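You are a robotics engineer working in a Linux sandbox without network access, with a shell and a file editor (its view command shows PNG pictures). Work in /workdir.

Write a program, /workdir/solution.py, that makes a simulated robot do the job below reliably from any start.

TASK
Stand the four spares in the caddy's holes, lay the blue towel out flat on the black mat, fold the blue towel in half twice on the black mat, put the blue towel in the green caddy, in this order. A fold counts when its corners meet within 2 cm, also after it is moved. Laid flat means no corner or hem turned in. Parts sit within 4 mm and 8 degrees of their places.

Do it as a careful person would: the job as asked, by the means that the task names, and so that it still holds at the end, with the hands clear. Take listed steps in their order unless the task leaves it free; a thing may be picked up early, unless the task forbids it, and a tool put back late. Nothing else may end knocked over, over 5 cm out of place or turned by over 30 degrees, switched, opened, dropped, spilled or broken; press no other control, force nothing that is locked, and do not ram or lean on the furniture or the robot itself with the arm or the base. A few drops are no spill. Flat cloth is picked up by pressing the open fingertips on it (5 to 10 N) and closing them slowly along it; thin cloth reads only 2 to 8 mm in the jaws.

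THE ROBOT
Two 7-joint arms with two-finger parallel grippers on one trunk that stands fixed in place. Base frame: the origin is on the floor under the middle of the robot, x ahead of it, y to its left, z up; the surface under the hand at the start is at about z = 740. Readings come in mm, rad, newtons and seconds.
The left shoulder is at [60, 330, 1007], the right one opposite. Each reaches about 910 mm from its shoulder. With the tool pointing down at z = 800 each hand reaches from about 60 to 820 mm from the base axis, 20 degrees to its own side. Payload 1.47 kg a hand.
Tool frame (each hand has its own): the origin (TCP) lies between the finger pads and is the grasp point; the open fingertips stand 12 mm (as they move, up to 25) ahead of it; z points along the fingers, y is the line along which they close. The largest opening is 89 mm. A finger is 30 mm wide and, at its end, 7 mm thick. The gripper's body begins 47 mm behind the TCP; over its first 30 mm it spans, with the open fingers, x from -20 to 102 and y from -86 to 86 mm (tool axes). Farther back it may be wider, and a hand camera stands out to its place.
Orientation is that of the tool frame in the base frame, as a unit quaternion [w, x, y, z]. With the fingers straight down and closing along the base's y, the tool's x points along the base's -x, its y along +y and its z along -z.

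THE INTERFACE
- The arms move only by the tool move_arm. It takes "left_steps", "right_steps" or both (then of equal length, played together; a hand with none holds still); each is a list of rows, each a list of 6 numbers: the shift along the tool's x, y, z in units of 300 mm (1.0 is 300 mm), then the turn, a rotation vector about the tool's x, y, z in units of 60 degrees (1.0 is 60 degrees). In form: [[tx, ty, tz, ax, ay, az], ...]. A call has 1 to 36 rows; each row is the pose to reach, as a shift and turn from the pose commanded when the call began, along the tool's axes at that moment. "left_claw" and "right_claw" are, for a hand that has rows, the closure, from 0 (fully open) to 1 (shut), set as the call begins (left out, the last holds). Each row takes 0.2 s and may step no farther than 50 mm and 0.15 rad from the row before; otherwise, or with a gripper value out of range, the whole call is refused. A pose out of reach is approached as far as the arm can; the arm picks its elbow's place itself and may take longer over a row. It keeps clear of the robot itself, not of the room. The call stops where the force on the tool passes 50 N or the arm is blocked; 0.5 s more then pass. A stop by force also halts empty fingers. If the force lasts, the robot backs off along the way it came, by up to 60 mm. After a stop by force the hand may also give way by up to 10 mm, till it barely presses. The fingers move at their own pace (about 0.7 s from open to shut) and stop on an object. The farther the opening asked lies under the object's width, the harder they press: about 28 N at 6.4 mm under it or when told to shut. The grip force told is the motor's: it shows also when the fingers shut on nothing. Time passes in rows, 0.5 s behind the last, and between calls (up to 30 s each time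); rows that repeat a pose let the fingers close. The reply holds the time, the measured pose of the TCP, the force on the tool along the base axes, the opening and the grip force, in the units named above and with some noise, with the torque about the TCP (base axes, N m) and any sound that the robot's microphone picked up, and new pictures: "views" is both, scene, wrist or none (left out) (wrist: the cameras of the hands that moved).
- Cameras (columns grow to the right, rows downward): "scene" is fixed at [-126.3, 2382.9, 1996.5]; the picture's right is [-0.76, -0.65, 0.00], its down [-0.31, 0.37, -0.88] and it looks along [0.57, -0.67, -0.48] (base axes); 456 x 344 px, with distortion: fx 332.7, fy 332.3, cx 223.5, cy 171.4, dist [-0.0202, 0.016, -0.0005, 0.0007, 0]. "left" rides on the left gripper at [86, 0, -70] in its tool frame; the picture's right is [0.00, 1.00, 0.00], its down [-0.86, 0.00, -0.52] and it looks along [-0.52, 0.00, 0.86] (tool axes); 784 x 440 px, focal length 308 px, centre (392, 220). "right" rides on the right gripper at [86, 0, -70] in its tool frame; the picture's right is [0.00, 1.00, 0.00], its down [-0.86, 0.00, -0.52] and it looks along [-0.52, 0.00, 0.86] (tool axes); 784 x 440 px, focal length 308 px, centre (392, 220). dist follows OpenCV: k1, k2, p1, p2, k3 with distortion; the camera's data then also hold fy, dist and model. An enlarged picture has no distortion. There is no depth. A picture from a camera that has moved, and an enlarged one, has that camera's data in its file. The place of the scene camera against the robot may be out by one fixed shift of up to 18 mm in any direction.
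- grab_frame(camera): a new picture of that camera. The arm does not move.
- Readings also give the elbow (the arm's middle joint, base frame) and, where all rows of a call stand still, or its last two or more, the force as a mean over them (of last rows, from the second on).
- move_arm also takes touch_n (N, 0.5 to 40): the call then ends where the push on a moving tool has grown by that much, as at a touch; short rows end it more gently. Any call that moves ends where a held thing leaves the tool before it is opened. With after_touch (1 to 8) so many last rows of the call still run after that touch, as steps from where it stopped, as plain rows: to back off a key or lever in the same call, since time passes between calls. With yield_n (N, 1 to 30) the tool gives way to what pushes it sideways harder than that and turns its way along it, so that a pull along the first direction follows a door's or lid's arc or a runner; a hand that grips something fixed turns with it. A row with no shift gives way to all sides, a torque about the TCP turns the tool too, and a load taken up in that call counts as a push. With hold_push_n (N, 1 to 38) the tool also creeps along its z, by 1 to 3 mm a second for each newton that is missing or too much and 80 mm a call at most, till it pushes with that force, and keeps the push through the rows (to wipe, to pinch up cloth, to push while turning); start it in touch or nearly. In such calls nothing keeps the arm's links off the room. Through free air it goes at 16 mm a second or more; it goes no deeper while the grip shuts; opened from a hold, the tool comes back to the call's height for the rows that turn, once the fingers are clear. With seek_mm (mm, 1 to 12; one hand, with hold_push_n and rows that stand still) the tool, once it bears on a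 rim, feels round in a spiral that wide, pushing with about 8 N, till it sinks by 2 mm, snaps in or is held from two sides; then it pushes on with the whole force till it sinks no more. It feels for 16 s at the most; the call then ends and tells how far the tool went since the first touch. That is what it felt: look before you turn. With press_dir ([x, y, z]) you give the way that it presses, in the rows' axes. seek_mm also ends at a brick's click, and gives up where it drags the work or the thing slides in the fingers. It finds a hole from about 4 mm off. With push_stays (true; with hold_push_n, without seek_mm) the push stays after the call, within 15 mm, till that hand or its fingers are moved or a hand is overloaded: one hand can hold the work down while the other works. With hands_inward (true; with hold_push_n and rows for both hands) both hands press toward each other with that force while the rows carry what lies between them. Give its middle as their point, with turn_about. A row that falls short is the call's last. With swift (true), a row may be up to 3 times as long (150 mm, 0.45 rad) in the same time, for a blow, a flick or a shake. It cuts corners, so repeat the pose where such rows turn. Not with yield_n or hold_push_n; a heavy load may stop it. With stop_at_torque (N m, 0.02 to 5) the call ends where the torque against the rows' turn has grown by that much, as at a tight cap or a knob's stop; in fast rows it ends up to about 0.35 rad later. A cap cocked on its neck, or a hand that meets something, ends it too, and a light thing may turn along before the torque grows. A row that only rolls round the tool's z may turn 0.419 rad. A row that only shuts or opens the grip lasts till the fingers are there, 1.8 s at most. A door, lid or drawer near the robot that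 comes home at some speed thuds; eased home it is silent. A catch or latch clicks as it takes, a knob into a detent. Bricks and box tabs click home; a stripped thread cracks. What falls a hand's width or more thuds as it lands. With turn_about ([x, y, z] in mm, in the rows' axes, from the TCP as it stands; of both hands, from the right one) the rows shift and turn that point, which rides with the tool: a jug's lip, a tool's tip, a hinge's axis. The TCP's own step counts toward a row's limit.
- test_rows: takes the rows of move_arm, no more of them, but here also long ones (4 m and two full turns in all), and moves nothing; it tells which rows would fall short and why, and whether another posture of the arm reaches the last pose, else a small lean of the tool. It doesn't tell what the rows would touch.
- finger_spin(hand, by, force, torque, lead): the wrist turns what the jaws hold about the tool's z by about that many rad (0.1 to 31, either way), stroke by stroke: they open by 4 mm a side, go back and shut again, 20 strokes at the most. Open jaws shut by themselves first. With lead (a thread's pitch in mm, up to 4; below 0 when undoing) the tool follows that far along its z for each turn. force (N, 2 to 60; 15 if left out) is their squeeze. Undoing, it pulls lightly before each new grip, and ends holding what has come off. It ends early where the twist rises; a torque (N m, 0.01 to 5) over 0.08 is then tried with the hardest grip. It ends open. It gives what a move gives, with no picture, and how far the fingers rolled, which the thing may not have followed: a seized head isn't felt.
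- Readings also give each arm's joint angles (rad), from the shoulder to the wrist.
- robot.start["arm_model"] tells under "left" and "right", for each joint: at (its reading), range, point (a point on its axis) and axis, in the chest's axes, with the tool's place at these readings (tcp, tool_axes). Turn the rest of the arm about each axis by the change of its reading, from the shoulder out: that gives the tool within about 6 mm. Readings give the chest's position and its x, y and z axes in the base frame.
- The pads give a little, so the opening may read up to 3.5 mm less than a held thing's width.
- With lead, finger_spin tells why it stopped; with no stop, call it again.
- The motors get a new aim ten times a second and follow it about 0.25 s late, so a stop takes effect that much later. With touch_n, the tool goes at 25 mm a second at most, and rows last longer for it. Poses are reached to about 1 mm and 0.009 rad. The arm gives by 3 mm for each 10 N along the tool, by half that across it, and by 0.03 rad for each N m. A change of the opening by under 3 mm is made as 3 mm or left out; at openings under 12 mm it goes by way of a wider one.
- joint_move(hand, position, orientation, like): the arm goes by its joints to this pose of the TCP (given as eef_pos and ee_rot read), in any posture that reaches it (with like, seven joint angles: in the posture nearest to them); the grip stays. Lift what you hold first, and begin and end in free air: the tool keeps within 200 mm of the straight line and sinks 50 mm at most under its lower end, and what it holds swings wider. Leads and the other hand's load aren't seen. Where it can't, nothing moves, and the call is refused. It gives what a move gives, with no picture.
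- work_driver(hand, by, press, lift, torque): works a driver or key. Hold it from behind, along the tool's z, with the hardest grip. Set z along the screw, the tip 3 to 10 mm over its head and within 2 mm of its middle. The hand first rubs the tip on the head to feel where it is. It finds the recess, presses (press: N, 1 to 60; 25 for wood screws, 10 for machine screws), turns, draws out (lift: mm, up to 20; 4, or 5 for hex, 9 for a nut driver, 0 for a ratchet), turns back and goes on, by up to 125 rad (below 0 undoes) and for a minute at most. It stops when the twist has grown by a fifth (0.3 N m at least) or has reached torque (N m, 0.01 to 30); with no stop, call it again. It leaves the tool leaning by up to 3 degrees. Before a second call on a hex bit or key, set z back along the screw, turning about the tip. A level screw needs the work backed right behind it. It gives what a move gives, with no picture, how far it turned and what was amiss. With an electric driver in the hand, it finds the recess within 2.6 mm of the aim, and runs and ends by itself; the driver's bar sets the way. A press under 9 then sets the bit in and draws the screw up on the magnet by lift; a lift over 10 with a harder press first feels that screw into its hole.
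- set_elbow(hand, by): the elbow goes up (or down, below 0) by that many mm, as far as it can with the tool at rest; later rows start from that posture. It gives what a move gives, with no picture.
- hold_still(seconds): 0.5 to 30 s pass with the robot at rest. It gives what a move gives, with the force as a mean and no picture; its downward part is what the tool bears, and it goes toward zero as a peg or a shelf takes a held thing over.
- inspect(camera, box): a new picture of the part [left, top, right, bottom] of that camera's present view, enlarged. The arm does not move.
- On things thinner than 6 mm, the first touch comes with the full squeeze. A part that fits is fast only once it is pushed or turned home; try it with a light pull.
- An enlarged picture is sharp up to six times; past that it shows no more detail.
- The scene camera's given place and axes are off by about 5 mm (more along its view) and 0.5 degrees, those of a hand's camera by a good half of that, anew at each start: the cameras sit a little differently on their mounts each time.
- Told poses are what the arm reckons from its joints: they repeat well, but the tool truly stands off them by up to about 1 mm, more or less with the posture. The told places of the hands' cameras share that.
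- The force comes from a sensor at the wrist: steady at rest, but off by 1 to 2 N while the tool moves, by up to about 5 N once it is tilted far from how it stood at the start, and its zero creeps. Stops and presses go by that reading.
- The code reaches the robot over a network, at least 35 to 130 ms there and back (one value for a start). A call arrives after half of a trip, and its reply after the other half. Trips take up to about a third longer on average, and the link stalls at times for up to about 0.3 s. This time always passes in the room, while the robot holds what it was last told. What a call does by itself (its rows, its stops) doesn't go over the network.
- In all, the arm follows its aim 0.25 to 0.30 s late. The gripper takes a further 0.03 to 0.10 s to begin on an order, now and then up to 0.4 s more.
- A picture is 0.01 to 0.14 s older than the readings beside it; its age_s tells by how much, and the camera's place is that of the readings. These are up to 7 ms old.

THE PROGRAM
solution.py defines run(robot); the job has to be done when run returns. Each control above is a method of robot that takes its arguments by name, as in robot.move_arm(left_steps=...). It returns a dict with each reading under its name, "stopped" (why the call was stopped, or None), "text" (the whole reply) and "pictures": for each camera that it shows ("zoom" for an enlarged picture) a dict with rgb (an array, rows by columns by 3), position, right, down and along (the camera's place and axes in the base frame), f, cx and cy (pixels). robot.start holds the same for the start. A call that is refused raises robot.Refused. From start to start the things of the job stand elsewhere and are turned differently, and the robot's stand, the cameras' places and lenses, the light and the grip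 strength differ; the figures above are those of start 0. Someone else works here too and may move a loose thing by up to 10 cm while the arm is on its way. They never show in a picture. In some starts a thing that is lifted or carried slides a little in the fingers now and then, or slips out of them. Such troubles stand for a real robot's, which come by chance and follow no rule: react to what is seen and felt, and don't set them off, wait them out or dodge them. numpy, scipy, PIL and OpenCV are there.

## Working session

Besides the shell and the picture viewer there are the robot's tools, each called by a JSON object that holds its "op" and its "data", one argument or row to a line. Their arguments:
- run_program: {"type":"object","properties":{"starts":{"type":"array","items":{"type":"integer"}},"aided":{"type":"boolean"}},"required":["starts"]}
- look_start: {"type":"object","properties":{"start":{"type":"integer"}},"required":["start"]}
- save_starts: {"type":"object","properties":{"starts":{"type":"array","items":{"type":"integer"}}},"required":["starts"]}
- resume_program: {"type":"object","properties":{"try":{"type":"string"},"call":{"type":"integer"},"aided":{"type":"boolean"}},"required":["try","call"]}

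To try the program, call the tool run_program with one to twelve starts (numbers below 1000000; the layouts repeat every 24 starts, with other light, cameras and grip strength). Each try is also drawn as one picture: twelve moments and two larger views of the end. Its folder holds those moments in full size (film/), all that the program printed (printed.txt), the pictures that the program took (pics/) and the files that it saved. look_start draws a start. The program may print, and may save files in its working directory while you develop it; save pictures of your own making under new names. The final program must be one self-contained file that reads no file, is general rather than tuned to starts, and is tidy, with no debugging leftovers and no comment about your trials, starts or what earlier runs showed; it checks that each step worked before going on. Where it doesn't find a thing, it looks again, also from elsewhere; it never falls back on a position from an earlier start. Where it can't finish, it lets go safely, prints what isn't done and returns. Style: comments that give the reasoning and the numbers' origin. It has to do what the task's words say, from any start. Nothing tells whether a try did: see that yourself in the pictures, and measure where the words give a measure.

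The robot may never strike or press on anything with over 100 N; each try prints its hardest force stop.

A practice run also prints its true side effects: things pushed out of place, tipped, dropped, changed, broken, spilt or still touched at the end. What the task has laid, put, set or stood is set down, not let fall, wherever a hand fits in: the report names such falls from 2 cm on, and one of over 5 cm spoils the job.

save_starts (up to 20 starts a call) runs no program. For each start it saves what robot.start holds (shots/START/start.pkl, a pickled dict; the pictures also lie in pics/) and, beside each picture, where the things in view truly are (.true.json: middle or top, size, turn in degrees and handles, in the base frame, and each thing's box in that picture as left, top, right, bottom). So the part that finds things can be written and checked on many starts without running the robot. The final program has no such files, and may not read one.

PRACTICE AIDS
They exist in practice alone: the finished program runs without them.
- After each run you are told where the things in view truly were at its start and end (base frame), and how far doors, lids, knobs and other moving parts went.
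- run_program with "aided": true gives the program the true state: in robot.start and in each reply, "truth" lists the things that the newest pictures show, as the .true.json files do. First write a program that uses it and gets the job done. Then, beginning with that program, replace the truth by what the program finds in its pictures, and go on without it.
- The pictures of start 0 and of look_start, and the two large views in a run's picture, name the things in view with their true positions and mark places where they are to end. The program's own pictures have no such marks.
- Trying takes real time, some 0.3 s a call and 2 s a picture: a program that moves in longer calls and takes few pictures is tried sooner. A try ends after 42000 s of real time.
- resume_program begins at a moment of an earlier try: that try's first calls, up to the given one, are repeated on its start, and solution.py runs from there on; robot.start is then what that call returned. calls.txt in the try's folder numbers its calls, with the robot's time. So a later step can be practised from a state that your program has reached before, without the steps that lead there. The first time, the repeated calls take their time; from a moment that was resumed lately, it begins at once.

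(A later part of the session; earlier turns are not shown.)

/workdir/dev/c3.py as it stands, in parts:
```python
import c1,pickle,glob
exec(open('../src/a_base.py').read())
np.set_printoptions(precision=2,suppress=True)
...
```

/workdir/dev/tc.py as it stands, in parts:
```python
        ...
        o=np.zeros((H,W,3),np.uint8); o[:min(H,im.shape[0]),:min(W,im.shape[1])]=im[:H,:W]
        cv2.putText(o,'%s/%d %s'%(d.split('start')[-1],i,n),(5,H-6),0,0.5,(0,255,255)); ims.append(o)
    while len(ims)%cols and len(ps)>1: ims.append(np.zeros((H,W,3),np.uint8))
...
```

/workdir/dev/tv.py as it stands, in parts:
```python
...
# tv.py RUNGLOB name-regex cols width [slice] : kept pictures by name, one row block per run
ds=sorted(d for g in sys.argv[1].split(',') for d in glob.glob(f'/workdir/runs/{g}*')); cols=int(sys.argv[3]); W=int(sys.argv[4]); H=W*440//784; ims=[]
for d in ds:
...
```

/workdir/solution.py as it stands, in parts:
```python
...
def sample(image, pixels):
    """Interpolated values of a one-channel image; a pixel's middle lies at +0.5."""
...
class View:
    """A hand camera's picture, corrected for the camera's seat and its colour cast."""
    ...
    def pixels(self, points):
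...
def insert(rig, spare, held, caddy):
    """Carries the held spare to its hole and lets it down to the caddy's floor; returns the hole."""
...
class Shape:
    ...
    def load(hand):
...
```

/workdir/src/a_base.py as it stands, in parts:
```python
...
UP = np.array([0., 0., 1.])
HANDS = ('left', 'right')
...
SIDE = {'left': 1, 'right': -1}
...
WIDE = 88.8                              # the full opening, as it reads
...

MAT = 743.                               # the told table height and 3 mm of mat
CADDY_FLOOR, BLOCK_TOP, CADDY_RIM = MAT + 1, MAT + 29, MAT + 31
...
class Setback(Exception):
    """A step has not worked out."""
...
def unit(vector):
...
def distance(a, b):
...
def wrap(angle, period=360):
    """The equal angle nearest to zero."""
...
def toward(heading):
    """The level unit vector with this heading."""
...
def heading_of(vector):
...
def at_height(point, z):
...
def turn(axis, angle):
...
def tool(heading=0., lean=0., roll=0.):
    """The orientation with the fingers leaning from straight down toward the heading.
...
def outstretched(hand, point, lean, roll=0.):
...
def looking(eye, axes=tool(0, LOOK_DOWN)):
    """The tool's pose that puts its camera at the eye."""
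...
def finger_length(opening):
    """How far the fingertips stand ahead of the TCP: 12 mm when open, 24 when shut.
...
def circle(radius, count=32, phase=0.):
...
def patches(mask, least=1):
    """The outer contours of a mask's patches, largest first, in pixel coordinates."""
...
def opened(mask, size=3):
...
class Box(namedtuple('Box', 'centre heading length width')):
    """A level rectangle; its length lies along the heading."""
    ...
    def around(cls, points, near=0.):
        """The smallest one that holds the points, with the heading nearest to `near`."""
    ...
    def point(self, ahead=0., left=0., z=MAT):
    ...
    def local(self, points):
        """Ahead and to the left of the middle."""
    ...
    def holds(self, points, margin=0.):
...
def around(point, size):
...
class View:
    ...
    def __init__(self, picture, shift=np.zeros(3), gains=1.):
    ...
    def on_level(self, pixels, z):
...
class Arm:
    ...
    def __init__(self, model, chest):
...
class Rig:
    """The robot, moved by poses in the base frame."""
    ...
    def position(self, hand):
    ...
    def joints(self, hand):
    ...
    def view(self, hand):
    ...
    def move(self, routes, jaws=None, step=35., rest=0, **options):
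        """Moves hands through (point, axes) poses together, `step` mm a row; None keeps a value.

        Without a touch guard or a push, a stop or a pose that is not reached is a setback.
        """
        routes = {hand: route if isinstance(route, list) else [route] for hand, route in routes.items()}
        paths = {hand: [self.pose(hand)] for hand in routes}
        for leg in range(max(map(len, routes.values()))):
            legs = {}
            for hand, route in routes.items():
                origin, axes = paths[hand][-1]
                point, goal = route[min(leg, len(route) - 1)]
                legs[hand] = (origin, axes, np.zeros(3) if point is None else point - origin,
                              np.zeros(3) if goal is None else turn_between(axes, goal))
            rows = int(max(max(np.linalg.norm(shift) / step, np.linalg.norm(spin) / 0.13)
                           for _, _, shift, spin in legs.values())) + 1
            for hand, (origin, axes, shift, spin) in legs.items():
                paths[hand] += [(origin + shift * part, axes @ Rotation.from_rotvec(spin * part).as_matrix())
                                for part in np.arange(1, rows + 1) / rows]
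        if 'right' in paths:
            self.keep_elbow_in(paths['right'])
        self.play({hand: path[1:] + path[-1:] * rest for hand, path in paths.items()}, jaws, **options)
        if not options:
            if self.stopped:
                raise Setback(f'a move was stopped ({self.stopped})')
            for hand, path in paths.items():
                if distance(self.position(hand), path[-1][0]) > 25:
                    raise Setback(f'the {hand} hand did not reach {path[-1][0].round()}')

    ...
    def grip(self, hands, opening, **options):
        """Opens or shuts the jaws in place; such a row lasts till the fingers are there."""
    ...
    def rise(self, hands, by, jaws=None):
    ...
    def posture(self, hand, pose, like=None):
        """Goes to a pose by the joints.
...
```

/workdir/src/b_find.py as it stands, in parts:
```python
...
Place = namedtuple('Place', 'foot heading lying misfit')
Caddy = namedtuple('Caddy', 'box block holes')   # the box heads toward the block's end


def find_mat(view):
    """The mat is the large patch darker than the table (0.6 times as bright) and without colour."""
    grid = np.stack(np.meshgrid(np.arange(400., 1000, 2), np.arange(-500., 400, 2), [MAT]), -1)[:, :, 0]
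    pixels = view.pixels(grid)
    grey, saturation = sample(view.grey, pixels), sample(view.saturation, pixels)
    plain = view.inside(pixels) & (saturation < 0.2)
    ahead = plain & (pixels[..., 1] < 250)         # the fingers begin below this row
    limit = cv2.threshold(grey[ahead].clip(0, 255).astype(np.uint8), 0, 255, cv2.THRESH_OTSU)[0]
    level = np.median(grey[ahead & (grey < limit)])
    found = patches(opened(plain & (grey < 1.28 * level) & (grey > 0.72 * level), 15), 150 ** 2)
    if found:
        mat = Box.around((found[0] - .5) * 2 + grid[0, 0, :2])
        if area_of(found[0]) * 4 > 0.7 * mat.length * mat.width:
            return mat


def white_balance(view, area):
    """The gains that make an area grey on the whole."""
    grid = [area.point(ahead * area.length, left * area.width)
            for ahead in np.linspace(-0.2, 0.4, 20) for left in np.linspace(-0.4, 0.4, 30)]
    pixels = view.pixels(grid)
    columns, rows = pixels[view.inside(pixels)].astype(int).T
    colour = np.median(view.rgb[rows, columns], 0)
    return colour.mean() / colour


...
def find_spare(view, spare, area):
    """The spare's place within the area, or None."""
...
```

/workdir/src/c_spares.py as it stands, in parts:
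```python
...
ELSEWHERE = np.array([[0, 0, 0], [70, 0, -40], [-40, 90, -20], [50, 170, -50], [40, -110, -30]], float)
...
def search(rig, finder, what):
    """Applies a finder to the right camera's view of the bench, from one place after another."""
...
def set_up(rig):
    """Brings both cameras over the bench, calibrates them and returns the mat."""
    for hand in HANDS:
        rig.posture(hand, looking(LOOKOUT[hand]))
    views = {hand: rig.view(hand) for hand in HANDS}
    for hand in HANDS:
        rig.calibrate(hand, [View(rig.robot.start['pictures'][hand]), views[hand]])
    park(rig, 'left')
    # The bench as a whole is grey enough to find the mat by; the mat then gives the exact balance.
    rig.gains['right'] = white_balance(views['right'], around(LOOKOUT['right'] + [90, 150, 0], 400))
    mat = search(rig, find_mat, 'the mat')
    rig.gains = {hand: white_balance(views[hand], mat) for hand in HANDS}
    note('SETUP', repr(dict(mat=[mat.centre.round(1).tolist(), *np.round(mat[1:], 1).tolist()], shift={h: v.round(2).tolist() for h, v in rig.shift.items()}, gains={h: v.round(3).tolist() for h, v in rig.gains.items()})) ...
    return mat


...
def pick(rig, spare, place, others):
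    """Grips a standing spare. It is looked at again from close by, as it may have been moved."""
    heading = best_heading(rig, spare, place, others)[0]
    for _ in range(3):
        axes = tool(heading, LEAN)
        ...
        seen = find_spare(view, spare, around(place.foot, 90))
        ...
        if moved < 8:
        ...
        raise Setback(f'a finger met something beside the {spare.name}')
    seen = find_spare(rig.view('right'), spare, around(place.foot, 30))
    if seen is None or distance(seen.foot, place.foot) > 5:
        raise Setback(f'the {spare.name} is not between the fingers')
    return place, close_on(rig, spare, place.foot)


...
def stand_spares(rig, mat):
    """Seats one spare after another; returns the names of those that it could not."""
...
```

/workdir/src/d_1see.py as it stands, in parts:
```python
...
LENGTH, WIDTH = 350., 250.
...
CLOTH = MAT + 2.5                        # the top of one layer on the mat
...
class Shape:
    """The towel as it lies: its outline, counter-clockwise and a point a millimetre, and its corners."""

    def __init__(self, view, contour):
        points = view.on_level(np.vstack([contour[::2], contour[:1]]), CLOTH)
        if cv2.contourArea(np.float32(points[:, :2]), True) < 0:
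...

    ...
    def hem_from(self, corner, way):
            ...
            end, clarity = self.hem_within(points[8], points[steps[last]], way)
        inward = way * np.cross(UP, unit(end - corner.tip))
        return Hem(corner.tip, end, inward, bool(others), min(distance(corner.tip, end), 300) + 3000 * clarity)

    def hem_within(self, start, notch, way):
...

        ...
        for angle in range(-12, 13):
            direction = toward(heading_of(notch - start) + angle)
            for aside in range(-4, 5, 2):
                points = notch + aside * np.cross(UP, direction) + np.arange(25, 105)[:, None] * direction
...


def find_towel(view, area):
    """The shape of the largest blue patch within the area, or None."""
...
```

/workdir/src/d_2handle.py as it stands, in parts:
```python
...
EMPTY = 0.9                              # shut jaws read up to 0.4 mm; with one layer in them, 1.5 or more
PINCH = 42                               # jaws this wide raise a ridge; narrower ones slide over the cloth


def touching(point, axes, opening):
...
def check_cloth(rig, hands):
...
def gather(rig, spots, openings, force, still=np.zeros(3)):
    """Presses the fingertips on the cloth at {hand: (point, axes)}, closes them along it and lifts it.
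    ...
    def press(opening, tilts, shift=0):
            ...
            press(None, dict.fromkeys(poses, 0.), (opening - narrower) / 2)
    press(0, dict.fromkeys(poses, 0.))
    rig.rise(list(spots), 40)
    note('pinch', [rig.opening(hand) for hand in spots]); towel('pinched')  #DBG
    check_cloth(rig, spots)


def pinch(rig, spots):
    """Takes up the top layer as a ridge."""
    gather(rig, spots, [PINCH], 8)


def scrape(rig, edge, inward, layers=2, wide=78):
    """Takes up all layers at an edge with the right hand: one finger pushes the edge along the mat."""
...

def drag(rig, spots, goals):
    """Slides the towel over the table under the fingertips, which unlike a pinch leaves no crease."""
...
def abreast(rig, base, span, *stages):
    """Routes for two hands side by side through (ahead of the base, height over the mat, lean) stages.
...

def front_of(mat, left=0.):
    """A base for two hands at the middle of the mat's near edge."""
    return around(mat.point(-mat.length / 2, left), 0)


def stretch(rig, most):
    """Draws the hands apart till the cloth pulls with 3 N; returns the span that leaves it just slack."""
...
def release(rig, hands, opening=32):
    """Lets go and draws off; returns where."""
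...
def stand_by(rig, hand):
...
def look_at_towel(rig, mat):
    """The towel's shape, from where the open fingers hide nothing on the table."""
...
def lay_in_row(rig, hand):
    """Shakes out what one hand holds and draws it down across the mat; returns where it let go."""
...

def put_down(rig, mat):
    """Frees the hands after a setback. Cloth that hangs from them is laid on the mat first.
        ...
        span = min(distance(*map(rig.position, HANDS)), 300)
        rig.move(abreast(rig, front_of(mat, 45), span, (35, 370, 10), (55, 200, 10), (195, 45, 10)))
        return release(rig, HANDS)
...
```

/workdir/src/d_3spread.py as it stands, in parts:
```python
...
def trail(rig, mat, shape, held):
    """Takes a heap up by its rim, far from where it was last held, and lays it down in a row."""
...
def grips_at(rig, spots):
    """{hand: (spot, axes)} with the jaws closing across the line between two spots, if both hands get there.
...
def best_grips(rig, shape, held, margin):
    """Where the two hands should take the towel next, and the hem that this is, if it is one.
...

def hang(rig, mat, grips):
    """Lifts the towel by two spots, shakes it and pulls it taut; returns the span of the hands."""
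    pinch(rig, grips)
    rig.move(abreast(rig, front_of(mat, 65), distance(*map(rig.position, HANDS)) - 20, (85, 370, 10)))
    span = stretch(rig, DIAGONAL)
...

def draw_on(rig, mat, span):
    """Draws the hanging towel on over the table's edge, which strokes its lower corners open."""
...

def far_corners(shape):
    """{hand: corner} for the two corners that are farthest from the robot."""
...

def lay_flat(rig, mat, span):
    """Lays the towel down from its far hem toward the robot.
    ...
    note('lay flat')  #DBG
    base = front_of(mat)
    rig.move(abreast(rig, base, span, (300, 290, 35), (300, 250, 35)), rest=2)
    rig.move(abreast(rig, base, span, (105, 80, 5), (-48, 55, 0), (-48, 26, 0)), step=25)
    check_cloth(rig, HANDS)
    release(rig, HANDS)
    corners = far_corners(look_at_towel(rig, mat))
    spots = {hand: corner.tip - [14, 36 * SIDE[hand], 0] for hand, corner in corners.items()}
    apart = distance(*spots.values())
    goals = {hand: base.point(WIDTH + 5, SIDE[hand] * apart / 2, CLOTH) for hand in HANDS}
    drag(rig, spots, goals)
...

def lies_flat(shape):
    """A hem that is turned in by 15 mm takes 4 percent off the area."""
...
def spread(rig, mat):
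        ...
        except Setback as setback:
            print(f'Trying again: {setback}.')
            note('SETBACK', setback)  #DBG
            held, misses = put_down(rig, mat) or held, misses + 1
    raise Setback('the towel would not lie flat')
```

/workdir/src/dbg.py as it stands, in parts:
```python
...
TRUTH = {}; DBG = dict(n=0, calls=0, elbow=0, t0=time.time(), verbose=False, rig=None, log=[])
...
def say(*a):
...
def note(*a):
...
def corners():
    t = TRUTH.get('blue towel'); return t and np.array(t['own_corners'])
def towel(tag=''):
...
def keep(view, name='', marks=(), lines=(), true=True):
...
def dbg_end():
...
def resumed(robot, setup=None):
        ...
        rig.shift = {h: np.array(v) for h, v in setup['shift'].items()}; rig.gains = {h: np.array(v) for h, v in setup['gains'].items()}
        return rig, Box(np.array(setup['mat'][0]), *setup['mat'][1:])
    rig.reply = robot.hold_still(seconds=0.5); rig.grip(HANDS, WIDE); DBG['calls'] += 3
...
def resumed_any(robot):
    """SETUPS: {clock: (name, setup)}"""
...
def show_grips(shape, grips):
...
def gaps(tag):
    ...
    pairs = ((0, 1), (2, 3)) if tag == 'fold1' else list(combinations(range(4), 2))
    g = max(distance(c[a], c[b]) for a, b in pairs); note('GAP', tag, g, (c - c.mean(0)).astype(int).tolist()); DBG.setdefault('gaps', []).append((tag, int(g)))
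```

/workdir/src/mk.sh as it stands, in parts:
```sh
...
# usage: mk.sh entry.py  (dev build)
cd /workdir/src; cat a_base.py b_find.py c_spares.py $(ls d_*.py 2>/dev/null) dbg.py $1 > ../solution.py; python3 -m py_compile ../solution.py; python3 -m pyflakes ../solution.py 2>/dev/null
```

View /tmp/a.png

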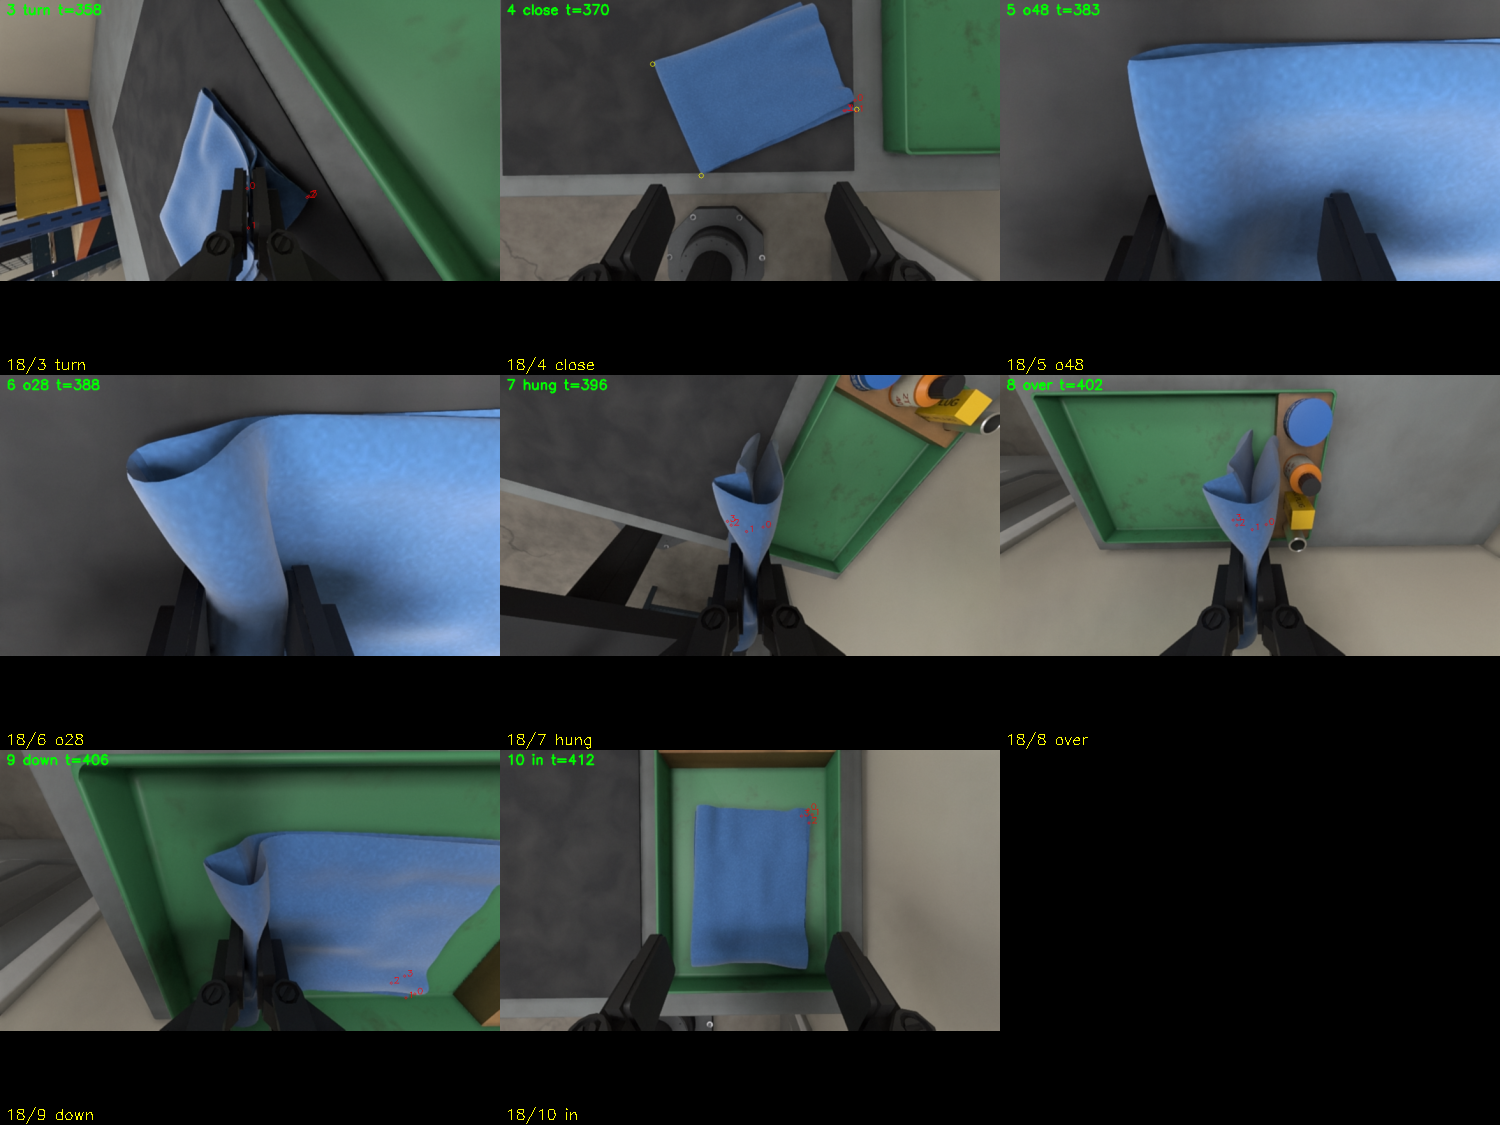

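```bash
cd /workdir/dev; cat > te.py <<'P'
import sys,glob,pickle; sys.path.insert(0,'/workdir')
from solution import *
def mk(l):
    n,eye,ax,rgb,T,fm=l
    return View(dict(right=ax[:,0],down=ax[:,1],along=ax[:,2],position=eye,f=fm[0],cx=fm[1][0],cy=fm[1][1],rgb=rgb))
if __name__=='__main__':
  for d in sorted(glob.glob('/workdir/runs/062*')):
    L=[l for l in pickle.load(open(d+'/log.pkl','rb')) if l[0]=='towel']
    if not L: continue
    v=mk(L[0])
    xs=np.arange(450,512,3.); ys=np.r_[np.arange(-160,60,4.)]
    P=np.array([[[x,y,740] for y in ys] for x in xs])
    g=sample(v.grey,v.pixels(P))
    print(d[-7:],np.median(g,1).astype(int).tolist())
P
python3 te.py; echo 450 453 456 459 462 465 468 471 474 477 480 483
```

```text
start11 [86, 86, 85, 84, 84, 82, 81, 81, 82, 82, 92, 115, 118, 119, 120, 119, 117, 114, 86, 57, 56]
start12 [91, 90, 90, 91, 90, 88, 88, 90, 90, 90, 99, 116, 117, 117, 118, 117, 115, 115, 77, 54, 55]
start14 [73, 73, 73, 71, 71, 72, 72, 71, 70, 70, 80, 101, 101, 101, 101, 101, 98, 99, 55, 47, 48]
start15 [110, 111, 110, 110, 108, 110, 111, 112, 111, 110, 111, 128, 130, 130, 130, 129, 128, 128, 87, 60, 62]
start16 [83, 83, 81, 81, 79, 77, 79, 81, 82, 81, 95, 114, 116, 116, 117, 115, 111, 109, 73, 54, 55]
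start17 [78, 78, 79, 80, 79, 78, 77, 78, 78, 79, 82, 99, 99, 99, 99, 99, 95, 94, 65, 45, 46]
start18 [102, 103, 103, 102, 99, 99, 100, 101, 102, 102, 116, 134, 134, 135, 135, 133, 130, 124, 85, 65, 64]
start19 [93, 95, 95, 95, 92, 92, 91, 91, 92, 92, 98, 138, 142, 143, 144, 144, 141, 138, 123, 66, 68]
start20 [81, 81, 80, 80, 79, 80, 80, 79, 79, 79, 80, 96, 98, 99, 100, 99, 97, 95, 71, 46, 46]
start21 [114, 114, 112, 110, 109, 110, 112, 114, 113, 112, 113, 146, 153, 153, 154, 153, 150, 149, 129, 75, 74]
start22 [90, 90, 88, 87, 87, 87, 88, 89, 89, 89, 104, 126, 127, 128, 128, 126, 125, 129, 66, 60, 60]
start23 [82, 82, 82, 81, 80, 79, 80, 79, 78, 75, 97, 113, 112, 112, 113, 112, 106, 103, 62, 51, 52]
450 453 456 459 462 465 468 471 474 477 480 483
```

```bash
cd /workdir/src; python3 - <<'P'
import re
# ---- bench with the table's edge
s=open('b_find.py').read()
s=s.replace("""Caddy = namedtuple('Caddy', 'box block holes')   # the box heads toward the block's end
""","""Caddy = namedtuple('Caddy', 'box block holes')   # the box heads toward the block's end
Bench = namedtuple('Bench', 'mat edge')          # edge: the x of the table's near edge
""")
s=s.replace("""def white_balance(""","""def find_edge(view, mat):
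    \"\"\"The table's near edge is the sharpest change of colour before the mat, seen between the fingers.\"\"\"
    near = mat.point(-mat.length / 2)[0]
    xs = np.arange(near - 80, near - 10)
    pixels = view.pixels([[(x, view.eye[1] + y, TABLE) for y in range(-90, 91, 4)] for x in xs])
    profile = np.array([np.median(sample(np.log(view.rgb[..., channel] + 10), pixels), 1) for channel in range(3)])
    return xs[np.linalg.norm(gaussian_filter1d(profile, 1.5, order=1), axis=0).argmax()]


def white_balance(""")
open('b_find.py','w').write(s)
s=open('a_base.py').read()
s=s.replace("MAT = 743.                               # the told table height and 3 mm of mat","TABLE = 740.\nMAT = TABLE + 3")
s=s.replace("""                    raise Setback(f'the {hand} hand did not reach""","""                    note('SHORT', hand, self.position(hand), self.joints(hand).round(2).tolist(), self.reply['text'][-200:])  #DBG
                    raise Setback(f'the {hand} hand did not reach""")
open('a_base.py','w').write(s)
s=open('c_spares.py').read()
s=s.replace("calibrates them and returns the mat.","calibrates them and returns the bench.")
s=s.replace("""    return mat


# ------""","""    return Bench(mat, find_edge(rig.view('right'), mat))


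# ------""")
s=s.replace("""    if seen is None or distance(seen.foot, place.foot) > 5:
        raise""","""    if seen is None or distance(seen.foot, place.foot) > 5:
        keep(view, 'not between', [place.foot], true=False); note('not between', spare.name, place, seen)  #DBG
        raise""").replace("    seen = find_spare(rig.view('right'), spare, around(place.foot, 30))","    view = rig.view('right')\n    seen = find_spare(view, spare, around(place.foot, 30))")
s=s.replace("""            print(f'Trying again: {setback}.')
""","""            print(f'Trying again: {setback}.')
            note('SETBACK', setback)  #DBG
""")
open('c_spares.py','w').write(s)
s=open('dbg.py').read()
s=s.replace("return rig, Box(np.array(setup['mat'][0]), *setup['mat'][1:])","return rig, Bench(Box(np.array(setup['mat'][0]), *setup['mat'][1:]), 480.)")
s=s.replace("""    g = max(distance(c[a], c[b]) for a, b in pairs); note('GAP', tag, g, (c - c.mean(0)).astype(int).tolist()); DBG.setdefault('gaps', []).append((tag, int(g)))""",
"""    g = max(distance(c[a], c[b]) for a, b in pairs); h = max(distance(c[a, :2], c[b, :2]) for a, b in pairs)
    if tag == 'fold1' and g > 150: g = max(distance(c[a], c[b]) for a, b in ((0, 3), (1, 2)))
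    note('GAP', tag, g, h, (c - c.mean(0)).astype(int).tolist()); DBG.setdefault('gaps', []).append('%s %d/%d' % (tag, g, h))""")
open('dbg.py','w').write(s)

s=open('d_1see.py').read()
s=s.replace("    def __init__(self, view, contour):\n        points = view.on_level(np.vstack([contour[::2], contour[:1]]), CLOTH)","    def __init__(self, view, contour, level):\n        points = view.on_level(np.vstack([contour[::2], contour[:1]]), level)")
a=s.index('def find_towel')
s=s[:a]+'''def find_towel(view, area, level=CLOTH):
    """The shape of the largest blue patch within the area, or None."""
    mask = opened(view.mask('towel'), 2)
    rows, columns = np.nonzero(mask)
    mask[rows, columns] = area.holds(view.on_level(np.c_[columns, rows] + .5, level))
    found = patches(mask, (60 * view.focal / (view.eye[2] - level)) ** 2)
    return Shape(view, found[0], level) if found else None
'''
s=s.replace("direction = toward(heading_of(notch - start) + angle)\n        ends","direction = toward(heading_of(notch - start) + angle)\n        ends")
s=s.replace("inward = way * np.cross(UP, unit(end - corner.tip))","inward = way * toward(heading_of(end - corner.tip) + 90)")
open('d_1see.py','w').write(s)

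s=open('d_2handle.py').read()
s=s.replace('''def front_of(mat, left=0.):
    """A base for two hands at the middle of the mat's near edge."""
    return around(mat.point(-mat.length / 2, left), 0)
''','''def front_of(bench, left=0.):
    """A base for two hands on the table's edge, before the middle of the mat."""
    return around((bench.edge, bench.mat.centre[1] + left), 0)
''')
s=s.replace("def put_down(rig, mat):","def put_down(rig, bench):").replace("abreast(rig, front_of(mat, 45), span, (35, 370, 10), (55, 200, 10), (195, 45, 10))","abreast(rig, front_of(bench, 45), span, (60, 370, 10), (80, 200, 10), (220, 45, 10))")
s=s.replace("""    press(0, dict.fromkeys(poses, 0.))
    rig.rise(list(spots), 40)
    note('pinch', [rig.opening(hand) for hand in spots]); towel('pinched')  #DBG
    check_cloth(rig, spots)
""","""    press(0, dict.fromkeys(poses, 0.))
    rig.rise(list(spots), 15)
    note('pinch', [rig.opening(hand) for hand in spots]); towel('pinched')  #DBG
    check_cloth(rig, spots)
""")
s=s.replace("""    gather(rig, spots, [PINCH], 8)
""","""    gather(rig, spots, [PINCH], 8)
    rig.rise(list(spots), 25)
""")
a=s.index('def scrape('); b=s.index('def drag(')
s=s[:a]+'''def scrape(rig, edge, inward):
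    """Takes up all layers at an edge with the right hand.

    One finger pins them, so that they cannot shift, while the other pushes the edge along the mat.
    """
    axes = turn(np.cross(inward, UP), 4) @ tool(wrap(heading_of(inward) - 90, 180))
    gather(rig, {'right': (edge + (SCRAPE / 2 - 7) * inward, axes)}, range(SCRAPE, 10, -10), 6, inward)


'''+s[b:]
s=s.replace("narrower ones slide over the cloth\n","narrower ones slide over the cloth\nSCRAPE = 68                              # four layers need this much to buckle in\n")
open('d_2handle.py','w').write(s)

s=open('d_3spread.py').read()
s=s.replace("def hang(rig, mat, grips):","def hang(rig, bench, grips):").replace("front_of(mat, 65)","front_of(bench, 65)").replace("(85, 370, 10)","(110, 370, 10)")
a=s.index('def draw_on('); b=s.index('def far_corners(')
s=s[:a]+'''def draw_on(rig, bench, span, whole):
    """Draws the hanging towel on over the table's edge, which strokes its lower corners open."""
    note('draw on')  #DBG
    # A long hem is held with a span of 320 mm. Any more has to stay off the caddy, any less within reach.
    base = front_of(bench, abs(span - 320) / 2)
    # From a whole hem the full width hangs down; from any other line, less.
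    end = WIDTH + 15 if whole else WIDTH - 15
    rig.move(abreast(rig, base, span, (-60, 370, 0), (-60, 90, 0)), rest=2)
    rig.move(abreast(rig, base, span, (end - 90, 60, 8), (end, 34, 17 if whole else 10)), step=25)
    check_cloth(rig, HANDS)
    return release(rig, HANDS)


'''+s[b:]
s=s.replace("def lay_flat(rig, mat, span):","def lay_flat(rig, bench, span):").replace("base = front_of(mat)","base = front_of(bench)")
s=s.replace("(300, 290, 35), (300, 250, 35)","(323, 290, 35), (323, 250, 35)").replace("(105, 80, 5), (-48, 55, 0), (-48, 26, 0)","(128, 80, 5), (-25, 55, 0), (-25, 26, 0)")
s=s.replace("corners = far_corners(look_at_towel(rig, mat))","mat = bench.mat\n    corners = far_corners(look_at_towel(rig, mat))")
s=s.replace("base.point(WIDTH + 5, SIDE[hand] * apart / 2, CLOTH)","mat.point(WIDTH + 5 - mat.length / 2, SIDE[hand] * apart / 2, CLOTH)")
a=s.index('def lies_flat(')
s=s[:a]+'''def lies_flat(shape, mat):
    """Whether the towel is open, on the mat and crosswise. A hem turned in by 15 mm takes 4 percent off the area."""
    tips = [corner.tip for corner in shape.corners]
    return (shape.area > 0.99 and len(tips) == 4 and all(corner.sharp for corner in shape.corners)
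            and mat.holds(tips, 5).all() and Box.around(tips).width > LENGTH - 20)


def spread(rig, bench, held):
    """Lays the towel out again and again, each time by better spots, till it is flat; returns its shape."""
    misses, laid = 0, False
    for _ in range(DBG.get('rounds', 30)):
        shape = look_at_towel(rig, bench.mat)
        note('area', shape.area * 100, TRUTH.get('blue towel', {}).get('lies_open', 0) * 100, [(int(c.angle), int(c.gap)) for c in shape.corners], 'real', time.time() - DBG['t0'])  #DBG
        DBG.setdefault('areas', []).append(int(shape.area * 100))  #DBG
        if lies_flat(shape, bench.mat):
            return shape
        try:
            grips, line = best_grips(rig, shape, held, 4 * (misses % 4)) if held else (None, None)
            if grips is None:
                held, laid = trail(rig, bench.mat, shape, held), False
            else:
                show_grips(shape, grips)  #DBG
                span = hang(rig, bench, grips)
                # If laying it flat has just failed, it is turned over, to be taken by its other hem.
                whole = line.whole and span > LENGTH - 50
                laid = whole and not laid
                held = lay_flat(rig, bench, span) if laid else draw_on(rig, bench, span, whole)
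            misses = 0
        except Setback as setback:
            held, misses = recover(rig, bench, setback) or held, misses + 1
    raise Setback('the towel would not lie flat')
'''
open('d_3spread.py','w').write(s)
s=open('d_2handle.py').read()
s+='''

def recover(rig, bench, setback):
    """Reports a setback and puts the towel down, over again if that meets with one too."""
    print(f'Trying again: {setback}.')
    note('SETBACK', setback)  #DBG
    for _ in range(3):
        try:
            return put_down(rig, bench)
        except Setback as another:
            print(f'Trying again: {another}.')
            note('SETBACK2', another)  #DBG
'''
open('d_2handle.py','w').write(s)
P
cat > d_4fold.py <<'P'


# ---------------------------------------------------------------------------------- folding

# The second fold needs a grip on both layers, and a pinch takes only the upper one. So the first
# fold is laid askew, with one open corner over the table's edge, where it can be taken by its faces.
SKEW = 21                                # the least that keeps the other half on the mat
OVERHANG = 35


def look_closely(rig, point, layers):
    """The rectangle round the folded towel, heading across its length, and the part of it that is filled."""
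    stand_by(rig, 'left')
    for offset in ELSEWHERE / 2:
        rig.posture('right', looking(at_height(point, MAT + 300) - [70, 0, 0] + offset))
        rig.grip('right', WIDE)
        shape = find_towel(rig.view('right'), around(point, 420), MAT + 2.5 * layers)
        if shape is not None:
            box = Box.around(shape.outline, SKEW)
            keep(shape.view, 'close'); towel(); note('box', box, shape.area * LENGTH * WIDTH / box.length / box.width * 100); gaps('fold%d' % (layers // 2))  #DBG
            return box
    raise Setback('the towel is not to be seen')


def check_fold(box, length, width):
    """Layers that have shifted make the outline larger. Well folded, it reads 10 to 16 mm over size."""
    if not (-4 < box.length - length < 22 and -4 < box.width - width < 26):
        raise Setback(f'the fold came out {box.width:.0f} by {box.length:.0f} mm')


def fold_once(rig, bench, shape):
    """Pinches up the towel's middle line, so that its halves hang side by side, and lays them down."""
    box = Box.around([corner.point for corner in shape.corners])
    spots = []
    for side in (1, -1):
        ends = sorted(shape.corners, key=lambda corner: -side * box.local(corner.point)[1])[:2]
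        spots.append(np.mean([corner.point for corner in ends], 0) - 17 * side * toward(box.heading + 90))
    grips = grips_at(rig, spots)
    if grips is None:
        raise Setback('the middle of the towel is out of reach')
    pinch(rig, grips)
    rig.move(abreast(rig, box, distance(*spots) - 15, (0, 175, 0)))
    span = stretch(rig, LENGTH)
    hems = Box(front_of(bench, -20).point(LENGTH / 2 * toward(SKEW)[1] - OVERHANG), SKEW, 0, 0)
    # The hems touch down 15 mm early and are drawn to their place, which lines them up.
    rig.move(abreast(rig, hems, span, (-25, 160, 0), (-15, 135, -5)), rest=2)
    rig.move(abreast(rig, hems, span, (62, 70, -10), (WIDTH / 2 - 5, 38, -15)), step=20)
    check_cloth(rig, HANDS)
    release(rig, HANDS)
    strip = look_closely(rig, hems.point(WIDTH / 4), 2)
    check_fold(strip, WIDTH / 2, LENGTH)
    return strip


def turning(strip, edge, angle, lift=0., opening=0., back=0.):
    """The right hand's pose with the strip's left half turned over by the angle, like a page.

    It is given by the tip of the finger that starts under the cloth, `back` from the table's edge.
    """
    across, along, reach = toward(strip.heading), toward(strip.heading + 90), LENGTH / 2 - 14
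    tip = strip.point(0, reach, TABLE + 2)
    tip += (edge - back - tip[0]) / across[0] * across
    # The arc is flattened, to leave the other half in peace. On its way down the free side sags and
    # touches first; leading by 22 mm and coming back draws it straight.
    tip += (reach * (toward(angle)[0] - 1) * along + np.interp(angle, [100, 150, 180], [0, 22, 0]) * across
            + (0.85 * reach * toward(angle)[1] + np.interp(angle, [120, 180], [0, 18]) + lift) * UP)
    # The hand starts 29 degrees off level, for the forearm to clear the trunk, and ends 38 degrees
    # off level and 18 short of the half turn, for the camera to clear the caddy.
    lean = np.interp(angle, [0, 90, 130, 180], [61, 90, 90, 128])
    axes = turn(across, np.interp(angle, [0, 140, 180], [0, 140, 162])) @ tool(strip.heading - 15, lean, -90)
    return tip - axes @ [0, -opening / 2, finger_length(opening)], axes


def take_corner(rig, strip, edge):
    """Scoops up the corner that droops over the table's edge and grips it; returns how far back from the edge."""
    def pose(lift, opening, back):
        return turning(strip, edge, 0, lift, opening, back)

    for back in (13, 17, 9):
        rig.move({'right': [pose(40, 75, 50), pose(-42, 75, 50)]}, 75)
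        # Drawing back as it rises, the finger straightens the cloth rather than rucking it.
        rig.move({'right': [pose(-42, 75, 3), pose(-28, 75, 3), pose(0, 75, back)]}, step=5, touch_n=4)
        if not rig.stopped:
            for opening in (50, 25, 0):
                rig.move({'right': pose(0, opening, back)}, opening, rest=2)
            note('held', back, rig.opening('right')); towel()  #DBG
            if EMPTY < rig.opening('right') < 6:      # two layers read 3 mm, a crumpled corner 10
                return back
            rig.move({'right': pose(0, 25, back)}, 25, rest=2)
        rig.move({'right': pose(-10, 25, 55)}, step=15)
    raise Setback('the corner at the edge could not be gripped')


def fold_again(rig, bench, strip):
    """Turns the left half over on to the right half by its open corner."""
    # The wrist has to bend up, and does so safely only in the plane of the arm.
    high = front_of(bench, 85).point(-10, 0, MAT + 210)
    rig.posture('right', outstretched('right', high, 25))
    rig.move({'right': outstretched('right', high, 65)})
    try:
        back = take_corner(rig, strip, bench.edge)
        rig.move({'right': [turning(strip, bench.edge, angle, back=back) for angle in (*range(15, 166, 15), 173, 180)]}, step=20)
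        note('turned', rig.opening('right'), rig.reply['right_elbow'], rig.reply['right_ft_force']); towel()  #DBG
        check_cloth(rig, ['right'])
    finally:
        rig.grip('right', 14)
        clear = rig.position('right') - 40 * rig.axes('right')[:, 2]
        rig.move({'right': [(clear, None), (at_height(clear, MAT + 150), None),
                            outstretched('right', high, 65), outstretched('right', high, 25)]})
    pile = look_closely(rig, strip.point(0, -LENGTH / 4), 4)
    check_fold(pile, WIDTH / 2, LENGTH / 2)
    return pile


def compartment_of(caddy):
    """The caddy's floor, from its near wall to its block."""
    return Box(caddy.box.point(-27), caddy.box.heading, caddy.box.length - 64, caddy.box.width - 8)


def carry(rig, pile, floor):
    """Takes the folded towel by its closed end and lays it in the caddy, the open end first."""
    inward = -toward(pile.heading + 90)
    scrape(rig, pile.point(0, pile.width / 2), inward)
    if rig.opening('right') < 4.5:                    # all four layers, doubled, read 7 mm
        raise Setback('the hand has only a part of the folded towel')
    hanging = LENGTH / 2 - 45
    axes = tool(floor.heading + 90)

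    def route(*stages):
        return {'right': [(floor.point(floor.length / 2 - back, 0, CADDY_FLOOR + finger_length(0) + height), axes)
                          for back, height in stages]}

    rig.move({'right': [(at_height(rig.position('right') + hanging * inward, MAT + hanging + 80), None), (None, axes)]}, step=20)
    rig.move(route((48, hanging + 70), (28, hanging + 35)), step=25, rest=3)
    towel('over')  #DBG
    # The layers hang up to 45 mm apart. Drawn on by 25 mm after they are down, they line up again.
    rig.move(route((28, hanging - 5), (98, hanging / 2 - 10), (hanging + 53, 14)), step=15)
    check_cloth(rig, ['right'])
    release(rig, ['right'], SCRAPE)


def look_into(rig, floor):
    """The towel's shape in the caddy, or None."""
    rig.posture('right', looking(floor.point(-40, 0, MAT + 300)))
    rig.grip('right', WIDE)
    shape = find_towel(rig.view('right'), floor._replace(width=floor.width + 60), CADDY_FLOOR + 10)
    if shape: keep(shape.view, 'in'); towel(); note('box', Box.around(shape.outline, 90)); gaps('in')  #DBG
    return shape


def fetch_back(rig, floor):
    """Takes the towel out of the caddy again, if it is there; returns where it was let go."""
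    shape = look_into(rig, floor)
    if shape is None:
        return None
    spots = [floor.point(ahead, left) for ahead in range(-60, 41, 10) for left in range(-30, 31, 10)]
    pinch(rig, {'right': (max(spots, key=shape.depth), tool(floor.heading + 90))})
    rig.move({'right': (at_height(rig.position('right'), MAT + 360), None)})
    return lay_in_row(rig, 'right')


def stow_towel(rig, bench, steps):
    """Spreads, folds and stows the towel; whatever goes wrong after the spreading, it starts afresh."""
    held, floor = None, None
    for _ in range(6):
        try:
            held = floor and fetch_back(rig, floor) or held
        except Setback as setback:
            recover(rig, bench, setback)
            continue
        steps.clear()
        shape = spread(rig, bench, held)
        try:
            steps.append('laid flat')
            pile = fold_again(rig, bench, fold_once(rig, bench, shape))
            steps.append('folded')
            floor = compartment_of(search(rig, find_caddy, 'the caddy'))
            note('floor', floor)  #DBG
            carry(rig, pile, floor)
            shape = look_into(rig, floor)
            if shape is None or not floor.holds(shape.outline, 5).all():
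                raise Setback('the towel is not wholly in the caddy')
            check_fold(Box.around(shape.outline, floor.heading + 90), WIDTH / 2, LENGTH / 2)
            steps.append('put in the caddy')
            return
        except Setback as setback:
            held = recover(rig, bench, setback)
    raise Setback('the towel would not stay folded')
P
cat > t6.py <<'P'
def run(robot):
    rig = Rig(robot); steps = []
    try:
        bench = set_up(rig); note('edge', bench.edge)
        left = stand_spares(rig, bench.mat)
        note('SPARES DONE', left)
        if left: say('left', left)
        stow_towel(rig, bench, steps)
    except Setback as e: say('SETBACK', e)
    finally: say(DBG.get('areas'), DBG.get('gaps'), steps[-1:]); dbg_end()
P
cat > e2.py <<'P'
def run(robot):
    rig, bench = resumed_any(robot); steps = []
    try: stow_towel(rig, bench, steps)
    except Setback as e: say('SETBACK', e)
    finally: say(DBG.get('areas'), DBG.get('gaps'), steps[-1:]); dbg_end()
P
./res.sh e2.py 062_start18:171
```

```text
(no output)
```

{"op": "resume_program", "data": {
  "try": "062_start18",
  "call": 171,
  "aided": true
}}

```text
start 18: the program ran to its end; ended at 844 s after 274 calls; force stops 0; side effects: none; picture: runs/069_start18/film.png
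truly, at the start (base frame, mm): grease pot middle [747.0, -139.0, 770.0], turned -97.0 degrees; oil phial middle [660.0, -145.0, 785.0], turned -76.0 degrees; plug carton middle [686.0, -212.0, 780.0], turned -85.0 degrees; tube spanner middle [609.0, -142.0, 778.0], turned -120.0 degrees; blue towel middle [727.0, 218.0, 759.0], its own corners [[699.0, 221.0, 741.0], [672.0, 152.0, 765.0], [665.0, 182.0, 772.0], [830.0, 277.0, 741.0]], 23% lying open; black mat top [690.0, -85.0, 743.0], turned -90.0 degrees; green caddy top [648.0, -405.0, 744.0], turned -90.0 degrees; green caddy middle [675.0, -405.0, 757.0], turned -90.0 degrees
truly, at the end (base frame, mm): grease pot middle [795.0, -340.0, 771.0], turned -107.0 degrees; oil phial middle [796.0, -392.0, 786.0], turned -84.0 degrees; plug carton middle [795.0, -434.0, 781.0], turned -89.0 degrees; tube spanner middle [795.0, -473.0, 779.0], turned -150.0 degrees; blue towel middle [627.0, -403.0, 752.0], its own corners [[710.0, -465.0, 745.0], [709.0, -459.0, 761.0], [715.0, -454.0, 757.0], [702.0, -453.0, 764.0]], 24% lying open; black mat top [690.0, -85.0, 743.0], turned -90.0 degrees; green caddy top [648.0, -405.0, 744.0], turned -90.0 degrees; green caddy middle [675.0, -405.0, 757.0], turned -90.0 degrees
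Trying again: the fold came out 167 by 131 mm.
844 [105, 30, 38, 56, 60, 56, 80, 104] ['fold1 8/1', 'fold2 13/8', 'in 14/8', 'in 14/8', 'fold1 14/7', 'fold2 21/6', 'in 23/14'] ['put in the caddy']
844 real 1723.6
```

```bash
cd /workdir/dev; grep -v level ../runs/069_start18/notes.txt | tail -n +6 | cut -c1-170 | head -40
```

```text
322 #12 span 332.7 [2.9, 2.9]
337 #20 TOWEL  [[456, 65, 716], [457, 65, 724], [574, -268, 746], [574, -268, 744]] 753
337 #20 box Box(centre=array([564.4, -81.4, 743. ]), heading=21.849533081054688, length=136.03375244140625, width=362.58416748046875) 90.9
337 #20 GAP fold1 8.1 1.0 [[-59, 166, -16], [-58, 166, -8], [58, -166, 13], [58, -166, 11]]
353 #27 held 13 2.9
353 #27 TOWEL  [[446, 63, 753], [446, 63, 754], [574, -268, 746], [574, -268, 744]] 754
359 #28 turned 2.9 [267.0, -344.1, 1219.9] [0.2, 0.8, 0.7]
359 #28 TOWEL  [[580, -263, 778], [575, -260, 777], [573, -267, 746], [574, -268, 744]] 778
369 #34 TOWEL  [[574, -276, 755], [571, -275, 753], [573, -268, 746], [574, -268, 744]] 760
369 #34 box Box(centre=array([ 597.4, -171.8,  743. ]), heading=22.27580451965332, length=133.3793182373047, width=183.8804473876953) 94.9
369 #34 GAP fold2 13.6 8.1 [[1, -4, 5], [-2, -3, 3], [0, 3, -3], [1, 3, -5]]
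371 #36 floor Box(centre=array([ 647.4, -400.4,  743. ]), heading=0.7560064792633057, length=236.33489990234375, width=186.88331604003906)
393 #54 pinch [7.7]
393 #54 TOWEL pinched [[578, -278, 753], [575, -276, 752], [574, -270, 746], [574, -268, 744]] 790
401 #56 TOWEL over [[778, -460, 797], [765, -460, 793], [740, -461, 791], [735, -457, 785]] 939
411 #62 TOWEL  [[703, -463, 757], [703, -461, 755], [702, -461, 745], [703, -455, 745]] 782
411 #62 box Box(centre=array([ 624.2, -401.9,  743. ]), heading=93.63979959487915, length=130.58062744140625, width=167.34280395507812)
411 #62 GAP in 14.4 8.0 [[0, -3, 6], [0, -1, 4], [0, -1, -5], [0, 5, -5]]
411 #62 SETBACK the fold came out 167 by 131 mm
413 #65 TOWEL  [[703, -463, 757], [703, -461, 755], [702, -461, 745], [703, -455, 745]] 782
413 #65 box Box(centre=array([ 624.1, -401.9,  743. ]), heading=93.58992338180542, length=130.56253051757812, width=167.46957397460938)
413 #65 GAP in 14.4 8.0 [[0, -3, 6], [0, -1, 4], [0, -1, -5], [0, 5, -5]]
427 #70 pinch [1.9]
427 #70 TOWEL pinched [[690, -459, 756], [703, -461, 756], [702, -461, 745], [703, -455, 745]] 782
450 #79 POSTURE right [ 532.3  -60.  1068.7] [0.61, -0.1, 0.0, 2.04, -0.43, 0.8, 0.85] [0.46, -0.11, 0.15, 2.04, -0.41, 0.79, 0.84] [75.0, -314.0, 1304.1]
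451 #81 TOWEL  [[579, -111, 751], [668, 15, 744], [584, 119, 758], [700, 85, 744]] 793
451 #81 area 30.3 29.0 [(101, 1), (48, 28), (64, 14), (122, 4)] real 488.2
464 #88 pinch [8.3, 3.5]
464 #88 TOWEL pinched [[587, -115, 772], [668, 15, 744], [588, 117, 763], [688, 90, 744]] 797
470 #91 span 258.3 [8.3, 3.5]
475 #94 span 259.9 [8.3, 3.5]
475 #94 draw on
491 #102 TOWEL  [[708, -142, 770], [577, -24, 763], [542, 55, 755], [728, 81, 744]] 777
491 #102 area 38.9 36.0 [(74, 11), (48, 7), (109, 11), (65, 3)] real 618.3
504 #109 pinch [2.4, 5.1]
504 #109 TOWEL pinched [[696, -144, 765], [574, -23, 760], [541, 57, 765], [729, 78, 744]] 772
511 #112 span 359.7 [2.4, 3.2]
516 #115 span 361.7 [2.4, 3.2]
516 #115 draw on
532 #123 TOWEL  [[716, -215, 758], [538, -155, 759], [752, 115, 746], [571, -58, 744]] 769
```

```bash
cd /workdir/dev; grep -E "GAP|held|box|turned|over" ../runs/069_start18/notes.txt | tail -n 9 | cut -c1-170; cat > cz.py <<'P'
import sys,glob,pickle,re; sys.path.insert(0,'/workdir')
from te import *
# cz.py RUN regex cols size half : crops round the towel's true middle, enlarged
ims=[]; W=int(sys.argv[4]); half=float(sys.argv[5])
for d in sorted((d for g in sys.argv[1].split(',') for d in glob.glob(f'/workdir/runs/{g}*')),key=lambda d:(d.split('_')[0],int(d.split('start')[-1]))):
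    try: L=pickle.load(open(d+'/log.pkl','rb'))
    except Exception: continue
    L=[(i,l) for i,l in enumerate(L) if re.search(sys.argv[2],l[0])]
    if len(sys.argv)>6: L=eval('L[%s]'%sys.argv[6])
    for i,l in L:
        v=mk(l); m=v.mask('towel'); f=patches(m)
        if not f: continue
        c=(f[0].min(0)+f[0].max(0))/2; h=max(half,(f[0].max(0)-f[0].min(0)).max()/2+6); k=W/2/h
        M=np.array([[k,0,W/2-k*c[0]],[0,k,W/2-k*c[1]]]); im=cv2.warpAffine(np.clip(l[3][:,:,::-1]*(200/np.percentile(l[3][m],99)),0,255).astype(np.uint8),M,(W,W),flags=cv2.INTER_CUBIC)
        t=l[4].get('blue towel')
        if t:
            for j,p in enumerate(t['own_corners']):
                q=tuple(map(int,M@np.r_[v.pixels(p)-.5,1])); cv2.circle(im,q,2,(0,0,255),-1)
        cv2.putText(im,'%s/%d %s'%(d.split('start')[-1],i+1,l[0]),(5,W-6),0,0.5,(0,255,255)); ims.append(im)
cols=int(sys.argv[3])
while len(ims)%cols: ims.append(ims[0]*0)
cv2.imwrite('/tmp/a.png',np.vstack([np.hstack(ims[i:i+cols]) for i in range(0,len(ims),cols)])); print(len(ims))
P
python3 cz.py 069 "close|in" 4 400 100
```

```text
761 #231 box Box(centre=array([563.1, -80.9, 743. ]), heading=21.456201553344727, length=136.57516479492188, width=360.6056213378906) 91.5
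761 #231 GAP fold1 14.3 7.8 [[54, -168, 10], [60, -163, 22], [-60, 165, -12], [-55, 165, -19]]
777 #238 held 13 2.9
784 #239 turned 2.9 [269.0, -311.2, 1218.0] [0.5, 1.3, 0.5]
794 #245 box Box(centre=array([ 594.5, -167.1,  743. ]), heading=22.60697364807129, length=131.17869567871094, width=182.74990844726562) 94.7
794 #245 GAP fold2 22.0 6.4 [[-2, -2, -12], [1, 2, 0], [-2, -1, 4], [3, 1, 8]]
834 #268 TOWEL over [[729, -460, 772], [748, -458, 779], [757, -458, 779], [761, -456, 796]] 940
844 #274 box Box(centre=array([ 626.6, -400.8,  743. ]), heading=93.92104244232178, length=130.33596801757812, width=172.2067413330078)
844 #274 GAP in 23.9 14.4 [[1, -7, -11], [0, -1, 4], [6, 3, 0], [-7, 4, 7]]
8
```

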